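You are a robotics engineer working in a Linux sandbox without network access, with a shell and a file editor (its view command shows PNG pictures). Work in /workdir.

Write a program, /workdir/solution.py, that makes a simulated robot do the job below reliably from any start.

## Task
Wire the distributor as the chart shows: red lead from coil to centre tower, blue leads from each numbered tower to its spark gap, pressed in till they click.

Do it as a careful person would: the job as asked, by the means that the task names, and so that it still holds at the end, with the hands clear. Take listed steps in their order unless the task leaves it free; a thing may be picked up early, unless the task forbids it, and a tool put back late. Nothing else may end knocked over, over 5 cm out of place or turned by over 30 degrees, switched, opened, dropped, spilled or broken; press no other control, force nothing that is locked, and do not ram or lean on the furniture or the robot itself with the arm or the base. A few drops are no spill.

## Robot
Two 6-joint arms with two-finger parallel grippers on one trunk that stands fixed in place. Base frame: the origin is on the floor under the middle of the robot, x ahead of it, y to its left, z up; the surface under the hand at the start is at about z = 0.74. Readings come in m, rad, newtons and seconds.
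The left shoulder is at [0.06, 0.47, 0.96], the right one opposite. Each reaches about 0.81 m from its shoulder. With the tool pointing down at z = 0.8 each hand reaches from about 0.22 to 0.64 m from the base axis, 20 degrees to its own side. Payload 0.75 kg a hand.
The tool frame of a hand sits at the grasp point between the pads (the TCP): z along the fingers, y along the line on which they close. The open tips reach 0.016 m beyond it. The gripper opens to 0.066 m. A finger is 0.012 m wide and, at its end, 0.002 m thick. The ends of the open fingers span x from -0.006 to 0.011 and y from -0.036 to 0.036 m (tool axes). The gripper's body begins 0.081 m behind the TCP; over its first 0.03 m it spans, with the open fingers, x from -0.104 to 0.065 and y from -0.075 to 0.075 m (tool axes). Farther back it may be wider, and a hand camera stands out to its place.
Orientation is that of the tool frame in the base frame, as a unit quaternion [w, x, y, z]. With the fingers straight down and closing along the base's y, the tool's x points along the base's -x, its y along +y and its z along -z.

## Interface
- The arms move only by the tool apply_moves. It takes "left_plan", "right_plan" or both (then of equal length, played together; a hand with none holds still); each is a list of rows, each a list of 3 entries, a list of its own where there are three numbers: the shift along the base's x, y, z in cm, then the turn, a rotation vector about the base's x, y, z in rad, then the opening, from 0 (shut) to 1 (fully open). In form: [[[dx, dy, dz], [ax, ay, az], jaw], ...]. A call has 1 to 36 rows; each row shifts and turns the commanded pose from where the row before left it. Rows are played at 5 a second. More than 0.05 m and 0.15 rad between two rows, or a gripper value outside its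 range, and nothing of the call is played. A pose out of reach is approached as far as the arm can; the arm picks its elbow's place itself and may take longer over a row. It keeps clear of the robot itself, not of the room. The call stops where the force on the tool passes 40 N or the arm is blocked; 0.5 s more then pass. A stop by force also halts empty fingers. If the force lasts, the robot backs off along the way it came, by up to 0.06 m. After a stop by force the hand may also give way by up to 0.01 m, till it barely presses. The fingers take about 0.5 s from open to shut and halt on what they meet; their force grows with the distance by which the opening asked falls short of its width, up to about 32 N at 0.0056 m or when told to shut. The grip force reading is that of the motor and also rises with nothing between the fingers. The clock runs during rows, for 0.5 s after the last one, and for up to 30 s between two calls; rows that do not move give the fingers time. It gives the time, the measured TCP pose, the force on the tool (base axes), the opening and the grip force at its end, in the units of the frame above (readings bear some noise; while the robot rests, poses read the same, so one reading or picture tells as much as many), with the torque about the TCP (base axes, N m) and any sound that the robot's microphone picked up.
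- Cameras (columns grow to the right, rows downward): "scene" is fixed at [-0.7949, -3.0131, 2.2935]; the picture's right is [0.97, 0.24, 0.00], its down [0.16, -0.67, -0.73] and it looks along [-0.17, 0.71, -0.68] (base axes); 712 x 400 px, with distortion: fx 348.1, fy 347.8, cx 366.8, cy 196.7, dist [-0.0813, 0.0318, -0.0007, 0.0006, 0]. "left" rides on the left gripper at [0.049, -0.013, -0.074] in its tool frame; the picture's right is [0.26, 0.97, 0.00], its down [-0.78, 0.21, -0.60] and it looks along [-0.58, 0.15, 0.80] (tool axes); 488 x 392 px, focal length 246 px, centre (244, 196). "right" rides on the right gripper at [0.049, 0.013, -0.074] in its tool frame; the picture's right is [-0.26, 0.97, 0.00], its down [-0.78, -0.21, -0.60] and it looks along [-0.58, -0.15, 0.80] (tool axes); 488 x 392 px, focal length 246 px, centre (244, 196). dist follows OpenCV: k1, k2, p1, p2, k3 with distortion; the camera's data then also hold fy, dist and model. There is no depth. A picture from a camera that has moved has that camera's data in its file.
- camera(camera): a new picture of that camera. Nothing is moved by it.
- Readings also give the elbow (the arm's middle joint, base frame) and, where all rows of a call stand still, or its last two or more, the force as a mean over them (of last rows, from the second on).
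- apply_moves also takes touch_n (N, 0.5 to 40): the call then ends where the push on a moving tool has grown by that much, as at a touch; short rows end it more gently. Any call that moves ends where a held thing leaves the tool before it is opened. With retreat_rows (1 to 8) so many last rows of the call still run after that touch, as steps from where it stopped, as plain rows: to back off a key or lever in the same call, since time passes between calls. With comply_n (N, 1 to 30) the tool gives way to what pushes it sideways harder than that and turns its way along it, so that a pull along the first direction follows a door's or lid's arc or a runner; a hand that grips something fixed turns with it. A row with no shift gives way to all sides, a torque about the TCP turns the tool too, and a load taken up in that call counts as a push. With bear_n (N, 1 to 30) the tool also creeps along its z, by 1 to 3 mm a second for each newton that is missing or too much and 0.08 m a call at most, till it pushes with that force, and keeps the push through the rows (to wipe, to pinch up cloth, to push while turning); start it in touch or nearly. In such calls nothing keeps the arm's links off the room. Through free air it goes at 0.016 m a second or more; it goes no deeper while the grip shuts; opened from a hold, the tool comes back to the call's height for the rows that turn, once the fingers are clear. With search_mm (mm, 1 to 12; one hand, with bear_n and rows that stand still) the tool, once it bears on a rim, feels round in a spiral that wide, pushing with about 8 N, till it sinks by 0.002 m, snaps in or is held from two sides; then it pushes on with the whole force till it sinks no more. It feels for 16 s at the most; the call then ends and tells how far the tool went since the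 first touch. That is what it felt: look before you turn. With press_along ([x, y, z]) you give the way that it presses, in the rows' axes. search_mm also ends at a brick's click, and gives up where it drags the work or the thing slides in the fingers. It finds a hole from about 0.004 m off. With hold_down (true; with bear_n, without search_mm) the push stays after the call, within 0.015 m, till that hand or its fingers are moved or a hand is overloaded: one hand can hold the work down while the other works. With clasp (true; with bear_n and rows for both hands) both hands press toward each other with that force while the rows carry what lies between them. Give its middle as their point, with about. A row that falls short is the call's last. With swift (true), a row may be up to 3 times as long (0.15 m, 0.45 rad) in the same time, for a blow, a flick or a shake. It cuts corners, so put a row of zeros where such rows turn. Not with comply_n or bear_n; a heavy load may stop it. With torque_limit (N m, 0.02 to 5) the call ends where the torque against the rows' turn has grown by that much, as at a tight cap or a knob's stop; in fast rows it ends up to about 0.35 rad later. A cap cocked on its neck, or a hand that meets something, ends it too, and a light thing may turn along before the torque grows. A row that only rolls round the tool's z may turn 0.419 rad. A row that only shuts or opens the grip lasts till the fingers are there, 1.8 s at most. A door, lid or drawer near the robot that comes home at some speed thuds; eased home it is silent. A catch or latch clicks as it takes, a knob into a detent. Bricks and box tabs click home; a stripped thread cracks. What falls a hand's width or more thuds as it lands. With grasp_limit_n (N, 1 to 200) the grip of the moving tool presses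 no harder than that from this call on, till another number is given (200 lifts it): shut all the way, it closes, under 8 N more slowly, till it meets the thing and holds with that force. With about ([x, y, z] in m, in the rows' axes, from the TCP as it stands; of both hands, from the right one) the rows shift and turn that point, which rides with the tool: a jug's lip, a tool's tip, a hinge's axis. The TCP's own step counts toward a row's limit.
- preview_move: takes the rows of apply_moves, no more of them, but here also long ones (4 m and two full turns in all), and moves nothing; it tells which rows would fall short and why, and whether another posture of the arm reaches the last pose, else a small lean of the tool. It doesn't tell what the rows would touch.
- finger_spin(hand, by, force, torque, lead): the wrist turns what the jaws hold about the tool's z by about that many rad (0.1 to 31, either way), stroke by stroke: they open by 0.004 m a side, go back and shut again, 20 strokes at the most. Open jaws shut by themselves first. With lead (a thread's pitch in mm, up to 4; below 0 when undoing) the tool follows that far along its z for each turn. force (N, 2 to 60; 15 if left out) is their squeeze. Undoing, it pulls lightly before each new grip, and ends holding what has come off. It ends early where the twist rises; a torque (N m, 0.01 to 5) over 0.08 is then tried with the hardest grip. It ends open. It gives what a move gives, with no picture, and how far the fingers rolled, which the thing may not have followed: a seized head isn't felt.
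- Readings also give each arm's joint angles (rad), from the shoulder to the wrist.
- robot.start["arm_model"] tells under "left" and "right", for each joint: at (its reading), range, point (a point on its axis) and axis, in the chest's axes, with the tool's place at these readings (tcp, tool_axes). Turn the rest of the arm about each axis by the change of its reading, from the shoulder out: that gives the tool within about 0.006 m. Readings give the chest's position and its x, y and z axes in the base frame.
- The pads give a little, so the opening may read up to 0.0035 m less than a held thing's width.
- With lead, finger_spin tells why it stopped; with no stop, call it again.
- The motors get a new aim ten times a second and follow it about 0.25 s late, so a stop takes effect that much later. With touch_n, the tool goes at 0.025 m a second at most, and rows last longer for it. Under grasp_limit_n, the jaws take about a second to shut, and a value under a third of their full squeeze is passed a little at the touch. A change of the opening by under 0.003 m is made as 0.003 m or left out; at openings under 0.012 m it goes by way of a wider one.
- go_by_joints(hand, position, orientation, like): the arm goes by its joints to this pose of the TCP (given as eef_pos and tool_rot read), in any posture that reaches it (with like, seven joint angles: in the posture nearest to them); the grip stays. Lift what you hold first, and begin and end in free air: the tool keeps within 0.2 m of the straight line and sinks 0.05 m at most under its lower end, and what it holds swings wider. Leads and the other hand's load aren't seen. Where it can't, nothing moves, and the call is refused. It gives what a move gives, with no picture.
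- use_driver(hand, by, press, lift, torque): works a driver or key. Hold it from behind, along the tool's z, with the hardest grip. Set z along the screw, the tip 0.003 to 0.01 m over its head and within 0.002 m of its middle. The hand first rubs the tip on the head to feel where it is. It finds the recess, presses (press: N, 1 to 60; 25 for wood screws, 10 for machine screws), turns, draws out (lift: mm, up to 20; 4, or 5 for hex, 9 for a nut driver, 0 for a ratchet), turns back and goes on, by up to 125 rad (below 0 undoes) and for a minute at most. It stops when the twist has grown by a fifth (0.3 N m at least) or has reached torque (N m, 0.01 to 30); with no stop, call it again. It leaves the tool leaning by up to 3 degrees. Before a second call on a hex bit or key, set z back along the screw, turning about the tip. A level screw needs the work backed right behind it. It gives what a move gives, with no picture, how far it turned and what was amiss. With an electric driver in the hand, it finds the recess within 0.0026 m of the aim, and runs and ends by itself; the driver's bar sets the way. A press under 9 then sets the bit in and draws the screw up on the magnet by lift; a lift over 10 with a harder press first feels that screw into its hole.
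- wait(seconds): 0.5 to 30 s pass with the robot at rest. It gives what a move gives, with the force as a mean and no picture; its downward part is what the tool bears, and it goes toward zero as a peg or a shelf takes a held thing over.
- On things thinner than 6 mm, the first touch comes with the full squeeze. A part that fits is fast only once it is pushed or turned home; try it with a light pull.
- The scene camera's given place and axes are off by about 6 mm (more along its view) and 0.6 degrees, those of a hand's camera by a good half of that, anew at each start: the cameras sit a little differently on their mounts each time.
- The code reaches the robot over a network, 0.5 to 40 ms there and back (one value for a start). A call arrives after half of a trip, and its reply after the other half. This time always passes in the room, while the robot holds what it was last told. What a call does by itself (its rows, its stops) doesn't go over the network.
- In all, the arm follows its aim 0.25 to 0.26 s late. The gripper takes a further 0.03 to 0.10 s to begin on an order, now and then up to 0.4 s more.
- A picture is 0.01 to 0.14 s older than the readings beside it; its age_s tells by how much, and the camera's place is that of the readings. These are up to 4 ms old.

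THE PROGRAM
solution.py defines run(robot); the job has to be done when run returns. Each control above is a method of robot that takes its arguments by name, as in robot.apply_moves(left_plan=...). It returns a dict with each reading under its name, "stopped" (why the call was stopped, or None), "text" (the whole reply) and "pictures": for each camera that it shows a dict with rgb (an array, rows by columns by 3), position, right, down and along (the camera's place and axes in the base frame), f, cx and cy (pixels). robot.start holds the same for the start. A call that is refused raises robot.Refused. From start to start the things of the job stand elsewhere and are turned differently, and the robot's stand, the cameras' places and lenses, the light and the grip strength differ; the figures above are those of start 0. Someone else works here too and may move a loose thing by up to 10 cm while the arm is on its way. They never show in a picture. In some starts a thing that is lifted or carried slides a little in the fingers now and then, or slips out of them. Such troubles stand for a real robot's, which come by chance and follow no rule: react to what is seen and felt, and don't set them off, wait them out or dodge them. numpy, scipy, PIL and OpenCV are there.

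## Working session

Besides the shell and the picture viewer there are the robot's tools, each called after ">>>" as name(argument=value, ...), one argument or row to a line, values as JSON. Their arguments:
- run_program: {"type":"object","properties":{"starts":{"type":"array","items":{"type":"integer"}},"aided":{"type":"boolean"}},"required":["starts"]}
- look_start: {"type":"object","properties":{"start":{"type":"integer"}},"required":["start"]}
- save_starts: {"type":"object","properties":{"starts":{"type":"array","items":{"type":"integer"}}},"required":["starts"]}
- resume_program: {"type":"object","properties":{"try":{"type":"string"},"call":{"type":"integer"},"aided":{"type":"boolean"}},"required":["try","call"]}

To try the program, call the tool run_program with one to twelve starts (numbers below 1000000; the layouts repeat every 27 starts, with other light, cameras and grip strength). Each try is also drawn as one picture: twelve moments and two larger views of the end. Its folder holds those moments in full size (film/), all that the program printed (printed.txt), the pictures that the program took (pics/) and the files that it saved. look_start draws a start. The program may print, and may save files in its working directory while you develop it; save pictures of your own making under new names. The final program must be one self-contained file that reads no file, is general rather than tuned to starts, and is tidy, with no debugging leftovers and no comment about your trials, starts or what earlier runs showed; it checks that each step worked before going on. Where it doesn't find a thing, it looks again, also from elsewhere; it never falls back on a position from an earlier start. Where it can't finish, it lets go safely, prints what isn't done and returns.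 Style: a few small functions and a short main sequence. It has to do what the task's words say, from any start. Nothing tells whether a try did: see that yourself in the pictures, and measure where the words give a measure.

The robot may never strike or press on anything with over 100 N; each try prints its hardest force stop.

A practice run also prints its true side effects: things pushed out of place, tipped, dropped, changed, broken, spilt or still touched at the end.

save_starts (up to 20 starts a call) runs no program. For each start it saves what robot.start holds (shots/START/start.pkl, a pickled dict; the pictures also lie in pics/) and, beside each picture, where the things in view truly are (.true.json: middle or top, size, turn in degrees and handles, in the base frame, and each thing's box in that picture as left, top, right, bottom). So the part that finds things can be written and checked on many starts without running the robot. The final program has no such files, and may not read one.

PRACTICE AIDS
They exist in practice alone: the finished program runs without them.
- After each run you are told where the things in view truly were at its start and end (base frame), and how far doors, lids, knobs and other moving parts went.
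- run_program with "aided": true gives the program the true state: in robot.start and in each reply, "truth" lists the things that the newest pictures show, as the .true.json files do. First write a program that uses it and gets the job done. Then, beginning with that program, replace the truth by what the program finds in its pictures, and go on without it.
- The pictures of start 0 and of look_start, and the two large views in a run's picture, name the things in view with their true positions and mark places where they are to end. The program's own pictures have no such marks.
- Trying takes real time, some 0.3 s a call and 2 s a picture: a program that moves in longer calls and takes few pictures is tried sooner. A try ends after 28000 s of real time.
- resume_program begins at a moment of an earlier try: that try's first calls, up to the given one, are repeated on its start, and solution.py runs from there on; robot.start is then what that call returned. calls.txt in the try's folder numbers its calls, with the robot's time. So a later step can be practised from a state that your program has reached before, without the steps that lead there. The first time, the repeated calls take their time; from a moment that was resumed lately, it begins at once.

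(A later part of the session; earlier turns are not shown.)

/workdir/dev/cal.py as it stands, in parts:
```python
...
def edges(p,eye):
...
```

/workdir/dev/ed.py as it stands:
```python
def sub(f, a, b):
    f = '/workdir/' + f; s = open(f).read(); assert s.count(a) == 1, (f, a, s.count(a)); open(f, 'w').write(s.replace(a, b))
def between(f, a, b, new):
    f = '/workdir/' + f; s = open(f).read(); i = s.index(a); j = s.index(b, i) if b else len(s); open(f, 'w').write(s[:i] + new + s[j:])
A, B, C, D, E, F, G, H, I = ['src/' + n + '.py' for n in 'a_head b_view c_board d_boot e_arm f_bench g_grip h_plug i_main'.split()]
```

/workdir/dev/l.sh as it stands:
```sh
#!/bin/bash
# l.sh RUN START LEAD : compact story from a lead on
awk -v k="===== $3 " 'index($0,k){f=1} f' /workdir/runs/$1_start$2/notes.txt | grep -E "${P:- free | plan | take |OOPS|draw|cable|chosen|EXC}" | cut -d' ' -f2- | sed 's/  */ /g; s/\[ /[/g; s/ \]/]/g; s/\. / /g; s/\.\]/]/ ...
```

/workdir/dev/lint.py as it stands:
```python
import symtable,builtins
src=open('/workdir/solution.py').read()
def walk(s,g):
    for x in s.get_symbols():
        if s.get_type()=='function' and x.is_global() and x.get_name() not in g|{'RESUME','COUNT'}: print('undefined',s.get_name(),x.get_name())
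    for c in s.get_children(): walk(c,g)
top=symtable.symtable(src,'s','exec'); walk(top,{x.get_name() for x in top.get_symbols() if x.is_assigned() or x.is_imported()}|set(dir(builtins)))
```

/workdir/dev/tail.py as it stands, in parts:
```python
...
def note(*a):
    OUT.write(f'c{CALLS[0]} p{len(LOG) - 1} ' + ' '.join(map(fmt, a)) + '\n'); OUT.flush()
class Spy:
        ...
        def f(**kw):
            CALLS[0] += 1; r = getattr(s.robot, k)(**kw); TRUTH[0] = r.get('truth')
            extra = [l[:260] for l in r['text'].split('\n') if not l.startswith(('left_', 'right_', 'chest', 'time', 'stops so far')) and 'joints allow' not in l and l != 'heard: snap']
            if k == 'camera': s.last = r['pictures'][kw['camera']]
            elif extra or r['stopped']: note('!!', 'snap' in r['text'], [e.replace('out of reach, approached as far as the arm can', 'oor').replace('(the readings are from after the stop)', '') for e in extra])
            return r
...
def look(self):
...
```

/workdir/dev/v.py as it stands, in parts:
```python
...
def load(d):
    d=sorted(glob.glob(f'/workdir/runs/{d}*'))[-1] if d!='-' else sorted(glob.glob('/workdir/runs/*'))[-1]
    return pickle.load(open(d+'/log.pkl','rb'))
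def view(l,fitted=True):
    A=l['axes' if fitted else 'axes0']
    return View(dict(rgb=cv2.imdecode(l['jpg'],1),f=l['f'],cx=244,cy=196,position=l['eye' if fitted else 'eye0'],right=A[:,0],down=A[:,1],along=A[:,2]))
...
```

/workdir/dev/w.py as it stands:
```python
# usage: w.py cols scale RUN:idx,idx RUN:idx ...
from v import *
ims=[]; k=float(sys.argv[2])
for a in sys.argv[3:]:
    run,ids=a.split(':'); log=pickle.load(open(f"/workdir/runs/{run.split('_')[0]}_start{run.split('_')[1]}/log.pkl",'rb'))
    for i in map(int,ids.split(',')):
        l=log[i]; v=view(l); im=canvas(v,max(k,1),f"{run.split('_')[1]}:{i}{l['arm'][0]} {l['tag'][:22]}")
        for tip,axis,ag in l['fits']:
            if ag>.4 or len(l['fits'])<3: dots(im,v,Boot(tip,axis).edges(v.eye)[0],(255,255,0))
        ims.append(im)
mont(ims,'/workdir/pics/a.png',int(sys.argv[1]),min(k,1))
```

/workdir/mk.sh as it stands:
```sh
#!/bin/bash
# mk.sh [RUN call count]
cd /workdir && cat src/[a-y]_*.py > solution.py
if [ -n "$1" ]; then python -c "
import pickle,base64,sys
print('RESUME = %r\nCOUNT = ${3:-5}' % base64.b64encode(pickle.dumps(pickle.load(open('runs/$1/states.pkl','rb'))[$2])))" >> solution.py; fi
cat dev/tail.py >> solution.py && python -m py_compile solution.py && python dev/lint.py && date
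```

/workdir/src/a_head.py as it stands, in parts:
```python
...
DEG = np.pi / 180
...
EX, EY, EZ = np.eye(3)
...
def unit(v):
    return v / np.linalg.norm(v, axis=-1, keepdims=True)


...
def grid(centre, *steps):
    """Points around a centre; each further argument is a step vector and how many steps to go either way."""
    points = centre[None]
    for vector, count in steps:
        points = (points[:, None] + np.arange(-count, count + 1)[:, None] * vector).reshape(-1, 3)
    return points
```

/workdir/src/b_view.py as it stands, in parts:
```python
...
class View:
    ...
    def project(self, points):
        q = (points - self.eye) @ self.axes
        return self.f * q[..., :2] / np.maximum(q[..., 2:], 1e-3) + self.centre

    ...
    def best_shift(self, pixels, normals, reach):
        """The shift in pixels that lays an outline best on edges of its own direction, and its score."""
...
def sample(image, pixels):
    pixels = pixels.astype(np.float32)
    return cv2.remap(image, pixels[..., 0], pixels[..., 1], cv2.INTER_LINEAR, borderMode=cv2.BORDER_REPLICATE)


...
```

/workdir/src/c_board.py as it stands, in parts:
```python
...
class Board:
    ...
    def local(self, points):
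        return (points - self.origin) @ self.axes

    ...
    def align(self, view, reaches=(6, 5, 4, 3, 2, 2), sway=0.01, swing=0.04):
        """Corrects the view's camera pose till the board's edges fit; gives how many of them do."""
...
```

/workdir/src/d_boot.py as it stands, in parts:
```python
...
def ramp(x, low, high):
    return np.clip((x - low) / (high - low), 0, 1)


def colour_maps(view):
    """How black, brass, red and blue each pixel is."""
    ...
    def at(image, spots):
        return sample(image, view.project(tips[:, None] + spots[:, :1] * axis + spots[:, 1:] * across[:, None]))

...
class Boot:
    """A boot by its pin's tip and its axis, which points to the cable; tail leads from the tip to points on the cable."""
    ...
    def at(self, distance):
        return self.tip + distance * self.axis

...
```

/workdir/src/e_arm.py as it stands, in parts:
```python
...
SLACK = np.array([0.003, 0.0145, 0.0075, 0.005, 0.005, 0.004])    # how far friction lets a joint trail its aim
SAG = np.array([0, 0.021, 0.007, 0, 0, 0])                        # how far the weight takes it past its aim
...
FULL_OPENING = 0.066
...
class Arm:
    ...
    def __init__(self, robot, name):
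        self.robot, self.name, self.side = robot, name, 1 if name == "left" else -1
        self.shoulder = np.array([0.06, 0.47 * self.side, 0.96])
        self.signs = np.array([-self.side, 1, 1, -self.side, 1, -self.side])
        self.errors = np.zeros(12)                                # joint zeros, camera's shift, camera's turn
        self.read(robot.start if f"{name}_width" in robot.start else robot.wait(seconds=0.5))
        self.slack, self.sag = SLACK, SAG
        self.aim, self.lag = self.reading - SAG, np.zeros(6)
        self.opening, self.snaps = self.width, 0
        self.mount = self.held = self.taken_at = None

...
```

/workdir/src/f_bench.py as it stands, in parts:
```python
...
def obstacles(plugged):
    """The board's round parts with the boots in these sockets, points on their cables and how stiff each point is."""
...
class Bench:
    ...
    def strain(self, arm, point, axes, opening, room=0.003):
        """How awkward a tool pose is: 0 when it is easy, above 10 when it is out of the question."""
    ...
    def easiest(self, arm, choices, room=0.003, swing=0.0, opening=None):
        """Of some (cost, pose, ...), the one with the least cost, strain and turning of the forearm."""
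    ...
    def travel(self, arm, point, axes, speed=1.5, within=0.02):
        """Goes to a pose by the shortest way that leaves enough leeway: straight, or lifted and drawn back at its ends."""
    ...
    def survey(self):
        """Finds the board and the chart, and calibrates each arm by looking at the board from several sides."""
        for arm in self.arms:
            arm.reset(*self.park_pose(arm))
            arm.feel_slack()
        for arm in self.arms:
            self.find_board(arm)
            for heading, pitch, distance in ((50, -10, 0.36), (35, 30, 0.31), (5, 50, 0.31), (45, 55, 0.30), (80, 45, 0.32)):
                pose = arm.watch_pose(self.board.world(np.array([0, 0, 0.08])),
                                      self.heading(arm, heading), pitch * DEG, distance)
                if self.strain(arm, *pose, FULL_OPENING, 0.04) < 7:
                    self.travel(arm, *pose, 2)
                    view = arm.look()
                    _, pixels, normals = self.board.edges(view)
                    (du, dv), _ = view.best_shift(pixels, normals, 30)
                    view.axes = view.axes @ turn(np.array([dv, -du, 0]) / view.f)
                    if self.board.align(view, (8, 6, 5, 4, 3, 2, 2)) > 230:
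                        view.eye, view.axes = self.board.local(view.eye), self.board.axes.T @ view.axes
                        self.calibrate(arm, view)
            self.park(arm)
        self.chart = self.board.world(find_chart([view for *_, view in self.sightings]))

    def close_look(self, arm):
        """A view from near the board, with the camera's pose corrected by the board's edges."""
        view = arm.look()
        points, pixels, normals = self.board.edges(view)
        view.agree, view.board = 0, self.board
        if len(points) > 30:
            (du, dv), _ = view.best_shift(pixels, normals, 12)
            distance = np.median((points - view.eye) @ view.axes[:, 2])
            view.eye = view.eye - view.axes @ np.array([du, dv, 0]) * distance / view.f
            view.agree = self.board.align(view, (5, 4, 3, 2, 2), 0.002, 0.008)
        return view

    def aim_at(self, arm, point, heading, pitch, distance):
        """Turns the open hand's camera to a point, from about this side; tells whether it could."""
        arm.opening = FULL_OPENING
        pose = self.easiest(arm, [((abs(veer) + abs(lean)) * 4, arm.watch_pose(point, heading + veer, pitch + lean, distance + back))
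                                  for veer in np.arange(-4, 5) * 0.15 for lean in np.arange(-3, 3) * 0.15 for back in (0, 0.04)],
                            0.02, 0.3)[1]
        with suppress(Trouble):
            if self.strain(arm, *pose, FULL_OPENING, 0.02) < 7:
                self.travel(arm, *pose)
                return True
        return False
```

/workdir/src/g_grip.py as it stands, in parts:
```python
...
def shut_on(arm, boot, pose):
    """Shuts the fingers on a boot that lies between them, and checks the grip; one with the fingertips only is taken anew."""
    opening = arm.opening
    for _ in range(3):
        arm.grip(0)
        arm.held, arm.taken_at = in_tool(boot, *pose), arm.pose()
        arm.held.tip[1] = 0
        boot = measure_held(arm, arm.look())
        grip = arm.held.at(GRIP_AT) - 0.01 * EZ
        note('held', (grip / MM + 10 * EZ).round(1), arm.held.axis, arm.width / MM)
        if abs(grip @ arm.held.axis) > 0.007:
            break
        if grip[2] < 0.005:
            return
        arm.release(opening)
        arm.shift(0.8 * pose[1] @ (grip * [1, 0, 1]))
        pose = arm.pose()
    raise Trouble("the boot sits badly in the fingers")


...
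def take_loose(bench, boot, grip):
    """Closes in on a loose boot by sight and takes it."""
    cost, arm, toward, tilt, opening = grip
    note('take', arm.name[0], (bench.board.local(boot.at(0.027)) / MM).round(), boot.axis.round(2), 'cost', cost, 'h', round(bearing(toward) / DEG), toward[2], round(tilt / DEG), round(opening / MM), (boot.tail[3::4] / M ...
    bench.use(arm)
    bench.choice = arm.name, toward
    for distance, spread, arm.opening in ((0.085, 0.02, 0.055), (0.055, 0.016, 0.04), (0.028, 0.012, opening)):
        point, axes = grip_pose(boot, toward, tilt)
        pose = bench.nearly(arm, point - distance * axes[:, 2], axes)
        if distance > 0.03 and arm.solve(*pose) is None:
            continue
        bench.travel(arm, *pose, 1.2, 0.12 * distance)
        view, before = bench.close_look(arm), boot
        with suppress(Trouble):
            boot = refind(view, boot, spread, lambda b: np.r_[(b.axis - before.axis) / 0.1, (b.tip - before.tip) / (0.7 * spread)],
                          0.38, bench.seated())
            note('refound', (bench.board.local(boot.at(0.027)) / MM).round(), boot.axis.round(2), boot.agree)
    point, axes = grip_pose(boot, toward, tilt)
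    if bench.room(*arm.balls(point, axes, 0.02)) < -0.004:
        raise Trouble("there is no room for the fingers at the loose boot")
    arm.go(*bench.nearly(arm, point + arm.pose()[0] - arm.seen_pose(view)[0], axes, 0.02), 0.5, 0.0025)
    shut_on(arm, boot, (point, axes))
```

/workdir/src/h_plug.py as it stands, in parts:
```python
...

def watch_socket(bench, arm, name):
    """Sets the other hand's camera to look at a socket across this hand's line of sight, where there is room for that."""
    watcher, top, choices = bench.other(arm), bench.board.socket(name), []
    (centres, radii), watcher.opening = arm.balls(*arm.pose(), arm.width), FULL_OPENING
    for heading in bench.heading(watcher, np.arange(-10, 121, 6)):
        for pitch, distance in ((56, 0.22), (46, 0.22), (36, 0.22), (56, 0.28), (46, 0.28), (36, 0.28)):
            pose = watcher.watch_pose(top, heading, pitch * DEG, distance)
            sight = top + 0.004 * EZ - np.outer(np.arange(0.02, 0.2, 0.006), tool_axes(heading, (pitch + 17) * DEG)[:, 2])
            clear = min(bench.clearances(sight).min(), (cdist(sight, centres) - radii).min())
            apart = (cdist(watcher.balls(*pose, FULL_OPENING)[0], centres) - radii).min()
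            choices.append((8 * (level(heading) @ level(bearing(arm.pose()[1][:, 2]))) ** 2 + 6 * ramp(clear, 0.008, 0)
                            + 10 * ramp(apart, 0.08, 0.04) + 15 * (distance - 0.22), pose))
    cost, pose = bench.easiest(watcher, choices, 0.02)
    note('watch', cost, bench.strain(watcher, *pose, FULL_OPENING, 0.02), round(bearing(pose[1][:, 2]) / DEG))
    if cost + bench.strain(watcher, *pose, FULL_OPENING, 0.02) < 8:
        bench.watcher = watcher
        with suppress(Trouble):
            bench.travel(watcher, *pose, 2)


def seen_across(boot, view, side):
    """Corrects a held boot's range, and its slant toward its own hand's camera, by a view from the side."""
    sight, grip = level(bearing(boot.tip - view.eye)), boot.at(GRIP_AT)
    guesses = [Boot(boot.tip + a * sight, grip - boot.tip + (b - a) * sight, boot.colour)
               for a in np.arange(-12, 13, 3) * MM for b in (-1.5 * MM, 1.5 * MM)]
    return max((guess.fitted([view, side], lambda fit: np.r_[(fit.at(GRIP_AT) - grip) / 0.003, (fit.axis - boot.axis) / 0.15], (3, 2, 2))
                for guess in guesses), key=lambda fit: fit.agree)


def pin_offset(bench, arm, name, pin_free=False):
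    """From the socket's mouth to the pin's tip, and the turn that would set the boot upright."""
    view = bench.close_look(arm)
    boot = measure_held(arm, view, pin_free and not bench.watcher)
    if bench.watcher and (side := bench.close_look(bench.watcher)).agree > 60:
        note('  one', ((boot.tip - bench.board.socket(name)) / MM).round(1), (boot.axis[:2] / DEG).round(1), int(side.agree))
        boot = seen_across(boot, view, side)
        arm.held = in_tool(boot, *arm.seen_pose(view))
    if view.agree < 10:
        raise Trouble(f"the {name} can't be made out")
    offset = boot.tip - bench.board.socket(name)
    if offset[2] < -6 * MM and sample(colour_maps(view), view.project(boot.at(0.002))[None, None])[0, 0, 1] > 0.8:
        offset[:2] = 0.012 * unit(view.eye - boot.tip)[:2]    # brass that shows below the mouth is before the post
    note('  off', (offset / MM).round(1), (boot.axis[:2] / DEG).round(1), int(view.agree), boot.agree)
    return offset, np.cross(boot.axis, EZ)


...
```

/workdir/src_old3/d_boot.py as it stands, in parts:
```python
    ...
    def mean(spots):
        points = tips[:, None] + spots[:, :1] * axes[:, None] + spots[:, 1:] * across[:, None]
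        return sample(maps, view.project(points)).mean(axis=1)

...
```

View /workdir/pics/a.png

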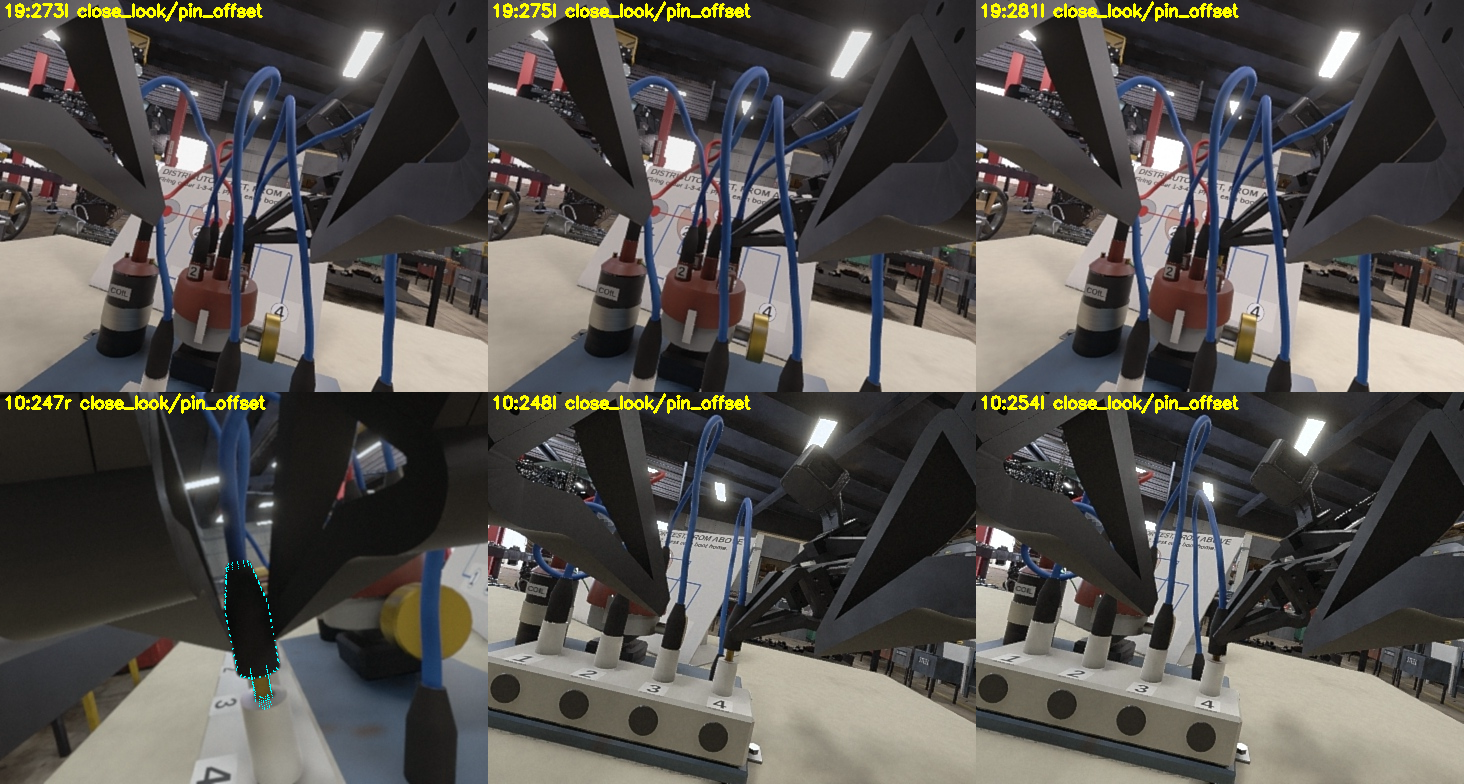

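```bash
cd /workdir/dev && cat lib.py | head -12; grep -n "def best_shift" -A10 ../src/b_view.py | cut -d- -f2-;  grep -n "def align" -A22 ../src/c_board.py | cut -d- -f2-; grep -n "def best_boots" -A24 ../src/d_boot.py | cut -d- -f2-; cat > al.py <<'E'
from v import *
import glob
for d in sorted(glob.glob('../runs/042_*')+glob.glob('../runs/034_*')):
    try: log=pickle.load(open(d+'/log.pkl','rb'))
    except: continue
    last={}; out=[]; n=0
    for i,l in enumerate(log):
        if not l['tag'].startswith('close_look'): continue
        p=last.get(l['arm']); last[l['arm']]=l
        if p is None or np.linalg.norm(p['eye0']-l['eye0'])>.03: continue
        n+=1; B=Board(*l['board']); spot=lambda e,A: e+.1*A[:,2]
        jump=np.linalg.norm((spot(l['eye'],l['axes'])-spot(l['eye0'],l['axes0']))-(spot(p['eye'],p['axes'])-spot(p['eye0'],p['axes0'])))
        if jump>.003:
            v=view(l); a0=B.align(v,(2,),.002,.008)
            v=view(l,False); v.eye=v.eye+p['eye']-p['eye0']; v.axes=p['axes']@p['axes0'].T@v.axes; a1=B.align(v,(5,4,3,2,2),.002,.008)
            out.append(f"p{i}:{jump*1e3:.0f}mm {a0:.0f}>{a1:.0f}")
    print(d[8:],n,out[:12])
E
python al.py
```

```text
import os,sys,pickle,time,glob,json; sys.path[:0]=['/workdir/dev','/workdir']
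exec(''.join(open(f).read() for f in sorted(glob.glob('/workdir/src/[a-y]_*.py'))))
from mont import mont
np.set_printoptions(precision=3,suppress=True,linewidth=170)
def canvas(v,k=1,tag=''):
    im=cv2.resize(np.ascontiguousarray((v.rgb*255).astype(np.uint8)[::-1,::-1,::-1]),None,fx=k,fy=k,interpolation=cv2.INTER_CUBIC)
    cv2.putText(im,tag,(3,16),0,0.55,(0,255,255),2); return im
def pix(im,v,P):
    k=im.shape[1]/488; return [(int((487.5-u)*k),int((391.5-w)*k)) for u,w in np.clip(v.project(np.atleast_2d(P)),-2000,2000)]
def dots(im,v,P,c=(0,255,0)):
    for u,w in pix(im,v,P):
        if im.shape[1]>600: cv2.circle(im,(u,w),1,c,-1)
57:    def best_shift(self, pixels, normals, reach):
        """The shift in pixels that lays an outline best on edges of its own direction, and its score."""
        side = 2 * reach + 1
        score = np.zeros((side, side), np.float32)
        for (u, v), kind in zip(np.round(pixels).astype(int) + 32 - reach, edge_kinds(normals)):
            score += self.edge_maps[kind, v:v + side, u:u + side]
        v, u = np.unravel_index(score.argmax(), score.shape)
        return np.array([u, v]) - reach, float(score.max())


def edge_kinds(normals):
77:    def align(self, view, reaches=(6, 5, 4, 3, 2, 2), sway=0.01, swing=0.04):
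        """Corrects the view's camera pose till the board's edges fit; gives how many of them do."""
        eye0, axes0, agree = view.eye, view.axes, 0
        for reach in reaches:
            points, pixels, normals = self.edges(view)
            if len(points) < 30:
                return 0
            found, weight = view.nearest_edges(pixels, normals, reach)
            for _ in range(4):
                arm = points - view.eye
                depth = arm @ view.axes[:, 2]
                pixels = view.project(points)
                miss = ((found - pixels) * normals).sum(axis=1)
                slope = np.c_[view.f * normals, -((pixels - view.centre) * normals).sum(axis=1)] @ view.axes.T
                slope = -np.c_[slope, np.cross(arm, slope)] / depth[:, None]
                w = weight / (1 + (miss * 4 / reach) ** 2)
                prior = np.repeat([sway, swing], 3) ** -2.0
                drift = np.r_[view.eye - eye0, turn_of(view.axes @ axes0.T)]
                step = np.linalg.solve(slope.T @ (w[:, None] * slope) + np.diag(prior),
                                       slope.T @ (w * miss) - prior * drift)
                view.eye, view.axes = view.eye + step[:3], turn(step[3:]) @ view.axes
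            agree = float(weight @ (np.abs(miss) < 0.7))
        return agree
115:def best_boots(view, middles, axes, least, most):
    """The boots that the view shows, out of all pairs of these middles and axes, best first."""
    maps, guesses = colour_maps(view), []

    def colours(points):
        pixels = view.project(points)
        inside = ((pixels > 0) & (pixels < view.size)).all(axis=1)
        return maps[tuple((pixels * inside[:, None]).astype(int).T[::-1])] * inside[:, None]

    middles = middles[colours(middles)[:, 0] > 0.5]
    for axis in axes:
        tips = middles[colours(middles + 0.033 * axis)[:, 2:].max(axis=1) > 0.15][:30000] - 0.027 * axis
        if len(tips):
            score, cable = boot_scores(view, maps, tips, axis)
            guesses += [(score[i], tips[i], axis, cable[i]) for i in np.flatnonzero(score > least)]
    boots = []
    for score, tip, axis, (red, blue) in sorted(guesses, key=lambda guess: -guess[0])[:3000]:
        boot = Boot(tip, axis, "red" if red > blue else "blue")
        boot.score = score
        if len(boots) < most and not any(boot.overlaps(other, view.eye) for other in boots):
            boots.append(boot)
    return boots


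def likeness(view, boot):
034_start0 124 []
034_start1 197 ['p295:3mm 71>67', 'p299:5mm 56>57', 'p317:5mm 56>54', 'p365:5mm 59>49']
034_start10 249 []
034_start15 176 []
034_start17 123 []
034_start18 115 ['p257:3mm 87>102', 'p258:3mm 157>149']
034_start19 23 []
034_start2 50 []
034_start24 119 ['p168:6mm 37>56', 'p241:6mm 42>48']
034_start4 114 []
034_start5 125 []
034_start6 205 ['p218:5mm 10>9', 'p312:14mm 48>45', 'p344:4mm 15>20']
042_start1 124 ['p141:3mm 95>111']
042_start10 182 ['p247:6mm 46>60', 'p249:7mm 35>38', 'p253:13mm 47>29', 'p255:4mm 54>41', 'p257:3mm 72>56', 'p265:7mm 53>66', 'p269:8mm 46>28', 'p281:4mm 43>61', 'p283:3mm 51>46', 'p285:5mm 71>60', 'p291:4mm 53>73', 'p295:6mm 57>41']
042_start19 250 []
042_start2 192 ['p259:3mm 88>120', 'p261:4mm 118>84', 'p273:3mm 90>128']
042_start22 196 []
042_start3 111 ['p134:9mm 57>57']
```

```bash
cd /workdir/dev && cat > e17.py <<'E'
from ed import *
between(F,'    def close_look(','    def aim_at(','''    def close_look(self, arm):
        """A view from near the board, with the camera's pose corrected by the board's edges: afresh, or as last time."""
        view = arm.look()
        points, pixels, normals = self.board.edges(view)
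        eye, axes, view.agree, view.board, fits = view.eye, view.axes, 0, self.board, []
        if len(points) > 30:
            (du, dv), _ = view.best_shift(pixels, normals, 12)
            distance = np.median((points - eye) @ axes[:, 2])
            for shift in (-axes @ np.array([du, dv, 0]) * distance / view.f, arm.correction):
                view.eye, view.axes = eye + shift, axes
                fits.append((self.board.align(view, (5, 4, 3, 2, 2), 0.002, 0.008), view.eye, view.axes))
            view.agree, view.eye, view.axes = max(fits, key=lambda fit: fit[0])
            arm.correction = view.eye - eye + distance * (view.axes - axes)[:, 2]
        return view

''')
sub(E,"        self.slack, self.sag = SLACK, SAG\n","        self.slack, self.sag, self.correction = SLACK, SAG, np.zeros(3)\n")
sub(F,"in self.sightings]))\n","in self.sightings]))\n        self.sightings.clear()\n")
sub(H,'''            apart = (''','''            to_cables = cdist(bench.board.local(sight), obstacles(bench.plugged)[1]).min(initial=1)
            apart = (''')
sub(H,'+ 10 * ramp(apart, 0.08, 0.04)','+ 3 * ramp(to_cables, 0.022, 0.01) + 10 * ramp(apart, 0.08, 0.04)')
sub(H,'''def pin_offset(''','''def screened(view, boot):
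    """Whether a blue cable hides a boot's lower half."""
    spots = grid(boot.at(0.016), (boot.axis * 0.002, 4), (unit(np.cross(boot.axis, boot.tip - view.eye)) * 0.002, 3))
    return sample(colour_maps(view), view.project(spots)[None])[0, :, 3].mean() > 0.3


def pin_offset(''')
sub(H,'.agree > 60:','.agree > 60 and not screened(side, boot):')
E
python e17.py; cat > sc.py <<'E'
from v import *
import glob
for d in sorted(glob.glob('../runs/042_*')+glob.glob('../runs/034_*')):
    try: log=pickle.load(open(d+'/log.pkl','rb'))
    except: continue
    out={}; cur=None
    for l in open(d+'/notes.txt'):
        w=l.split()
        if w[2]=='entry': cur=w[3][0]+w[4][0]+w[1]
        if w[2]=='one':
            i=int(w[1][1:]); v=view(log[i]); tip,axis,_=max(log[i-1]['fits'],key=lambda f:f[2]); boot=Boot(tip,axis)
            if len(out.get(cur,[]))>3: out[cur].append(out[cur][-1]); continue
            spots = grid(boot.at(0.016), (boot.axis * 0.002, 4), (unit(np.cross(boot.axis, boot.tip - v.eye)) * 0.002, 3))
            out.setdefault(cur,[]).append(sample(colour_maps(v), v.project(spots)[None])[0, :, 3].mean())
    print(d[8:],*[f'{k}:{np.mean(x):.2f}({len(x)})' for k,x in out.items() if max(x)>.08 or len(x)>11])
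E
python sc.py
```

```text
034_start0 t4p239:0.27(5)
034_start1 t3p192:0.05(30) g4p288:0.00(28)
034_start10 t1p109:0.66(26) g2p177:0.57(12) t2p234:0.40(55) t3p381:0.63(7)
034_start15 t4p248:0.56(27)
034_start17 g2p109:0.49(7) t2p130:0.71(6) g3p152:0.05(5) t3p169:0.87(6) t4p212:0.40(10)
034_start18 t2p138:0.39(6)
034_start19
034_start2
034_start24 t2p125:0.68(12)
034_start4 t2p141:0.32(7)
034_start5 t3p187:0.08(10) t4p238:0.78(9)
034_start6 t2p126:0.73(36) t2p220:0.00(37)
042_start1 t2p169:0.08(5)
042_start10 ccp18:0.00(12) t2p164:0.53(8) t3p208:0.20(11) g4p240:0.05(29) t4p305:0.07(5)
042_start19 t4p267:0.67(41) t4p359:0.20(38)
042_start2 g3p158:0.00(12) t3p189:0.75(7) t4p232:0.56(37)
042_start22 g1p72:0.00(12) t3p201:0.36(33) t4p305:0.05(12)
042_start3 t2p136:0.22(6) t3p179:0.90(7) t4p250:0.73(7)
```

```bash
cd /workdir/dev && cat > e18.py <<'E'
from ed import *
between(H,'def screened(','def pin_offset(','')
sub(H,'def watch_socket(','''def screening(view, boot):
    """How much of a boot's lower half a blue cable hides."""
    spots = grid(boot.at(0.016), (boot.axis * 0.002, 4), (unit(np.cross(boot.axis, boot.tip - view.eye)) * 0.002, 3))
    return sample(colour_maps(view), view.project(spots)[None])[0, :, 3].mean()


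def watch_socket(''')
sub(H,'not screened(side, boot)','screening(side, boot) < 0.3')
sub(H,'(distance - 0.22), pose))','(distance - 0.22), pose, heading))')
between(H,'    cost, pose = bench.easiest(watcher','def seen_across(','''    for _ in range(3):
        cost, pose, heading = bench.easiest(watcher, choices, 0.02)
        if cost + bench.strain(watcher, *pose, FULL_OPENING, 0.02) > 8:
            return
        bench.watcher, choices = watcher, [choice for choice in choices if abs(choice[2] - heading) > 3 * DEG]
        with suppress(Trouble):
            bench.travel(watcher, *pose, 2)
        S = screening(bench.close_look(watcher), Boot(top, EZ)); note('watch', cost, round(heading / DEG), S)
        if S < 0.12:
            return


''')
E
python e18.py; N=14 W=170 P=' free | plan | take |OOPS|draw|cable|chosen|refound' ./l.sh 042 3 2;  N=26 W=170 P=' free | plan | take |OOPS|draw|cable|chosen|refound|  at' ./l.sh 042 1 2;  python w.py 3 1 042_3:124,127,128 042_1:142,148,149
```

```text
p99 ch [.279 -.182 .747] 0;p105 ch [.268 -.375 .746] 38;p111 free [-2 73 -91] [-.08 .21 .97];p111 plan gap 2 101 $14.77 [-135 -40 29] [-.19 -.12 .97];p124 take r [-127 -41 27] [-.22 -.12 .97] $17.56 h -78 -.07 38 28;p128 !!re is no boot between the fingers 2nd/take_loose/shut_on/measure_held;p131 take l [-130 -11 28] [-.17 -.1 .98] $11.43 h -84 -.08 38 28;p132 refound [-131 -11 29] [-.17 -.13 .98] .87;p133 refound [-131 -11 29] [-.17 -.12 .98] .93;p134 refound [-137 -6 31] [-.17 -.12 .98] .95;p151 ch [.322 -.517 .747] 38;p157 free [17 -63 -89] [.01 -.24 .97];p157 plan gap 3 66 $3.08 [1 -89 43] [.22 -.09 .97];p174 take r [-10 -105 40] [.2 -.04 .98] $.67 h 95 .06 38 28;
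p115 ch [.291 -.241 .746] 22;p124 free [-44 56 -145] [.17 .1 .98];p124 plan gap 2 26 $17.06 [-127 7 27] [.11 .17 .98];p138 take l [-138 1 28] [.27 .24 .93] $4.74 h 36 -.36 30 28;p139 refound [-136 2 27] [.3 .26 .92] .82;p140 refound [-134 2 27] [.34 .21 .92] .64;p141 refound [-133 3 25] [.44 .28 .85] .60;p142 !! left arm stop 2nd/plug/bring/travel;p142 at [-128 9 162] [.316 .333 -.889] [-1.2 .9 .8 .4 1.7 -1.7] [-1 2.8 -.8] [-.08 -.03 -.04];p145 take l [-113 -33 22] [-.02 .6 .8] $18.42 h 47 -.46 30 28;p146 refound [-117 -34 23] [.01 .61 .79] .69;p147 refound [-115 -32 23] [.1 .64 .76] .72;p148 refound [-111 -30 21] [.17 .72 .68] .59;p149 !!re is no boot between the fingers 2nd/take_loose/shut_on/measure_held;p149 at [-117 -35 39] [.429 .037 -.902] [-1.2 .9 1.1 .5 1.1 -2.5] [-4.8 .5 2.9] [0 .03 .07];p153 draw left -3.88 -127;p153 cable .00;p153 !! fingers missed the cable 2nd/draw_out;p153 at [-146 39 81] [.035 -.942 -.335] [-.8 .6 2.1 -2.3 1 -1.9] [-.4 1.2 1.9] [.07 0 -.02];p156 take l [-125 -62 18] [.22 .78 .58] $4.10 h 26 -.67 30 28;p157 refound [-125 -62 18] [.22 .79 .57] .81;p158 refound [-125 -62 18] [.24 .8 .55] .75;p159 refound [-121 -60 16] [.36 .79 .49] .61;p160 !!re is no boot between the fingers 2nd/take_loose/shut_on/measure_held;p160 at [-121 -57 30] [.35 -.233 -.907] [-1.2 .9 1.3 .4 .7 -2.4] [-2 2.5 3.6] [0 -.1 .04];p164 take l [-111 -78 18] [.01 .86 .52] $21.28 h 34 -.69 30 22;
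```

View /workdir/pics/a.png

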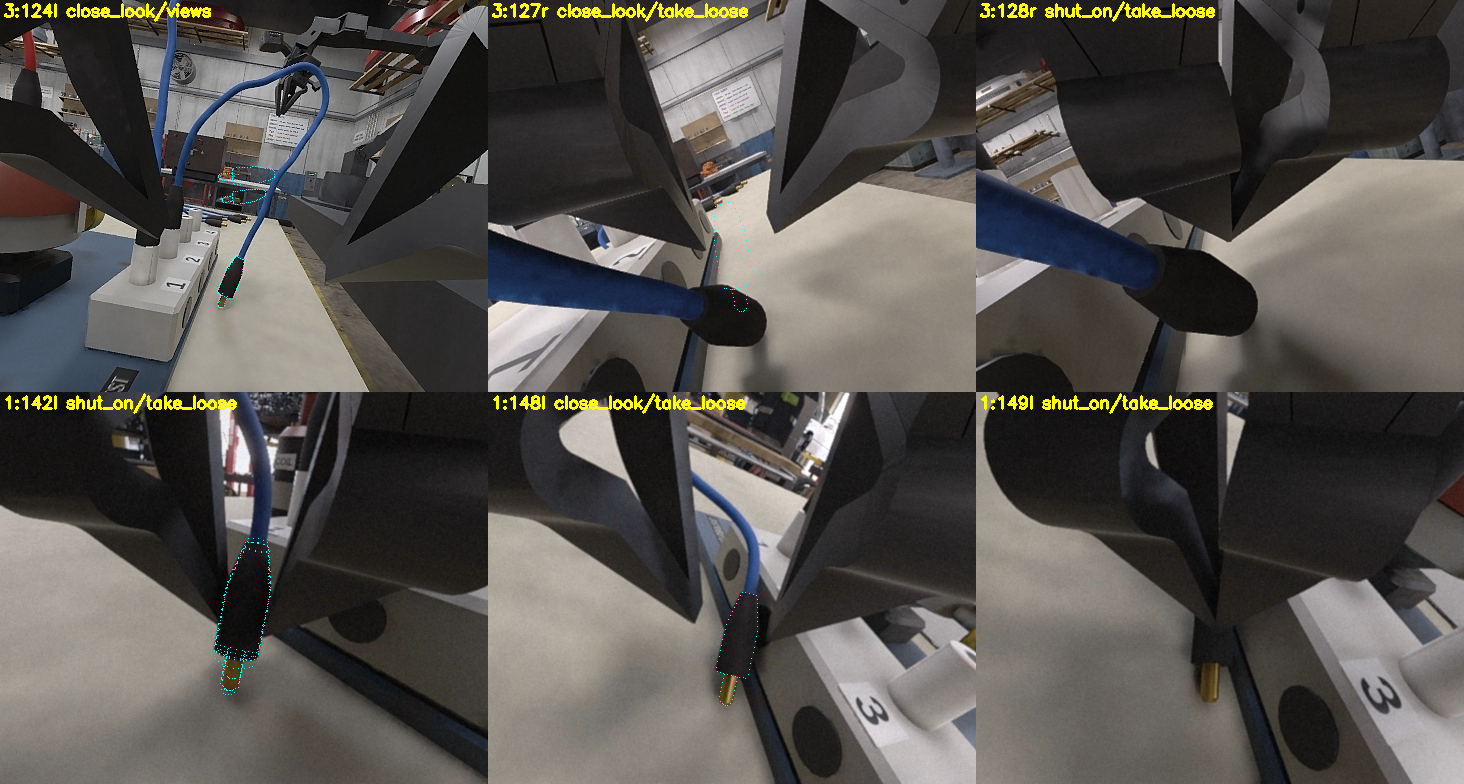

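```bash
cd /workdir/dev && cat > e19.py <<'E'
from ed import *
sub(G,'(0.028, 0.012, opening)):','(0.028, 0.012, opening), (0.008, 0.008, opening)):')
sub(G,'''boot.axis.round(2), boot.agree)
''','''boot.axis.round(2), boot.agree)
        if distance < 0.03 and np.linalg.norm(boot.axis - before.axis) < 0.08:
            break
''')
sub(G,'"""Closes in on a loose boot by sight and takes it."""','"""Closes in on a loose boot by sight, and once more if it gives way, and takes it."""')
E
python e19.py; cd ..; ./mk.sh; (for i in $(seq 1 100); do sleep 60; ps -eo rss,cmd --sort=-rss | head -2 | tail -1 | cut -c1-9; free -m | awk '/Mem/{print $3}'; done > /tmp/mem.txt 2>&1 &) ; echo
```

```text
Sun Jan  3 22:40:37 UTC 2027
```

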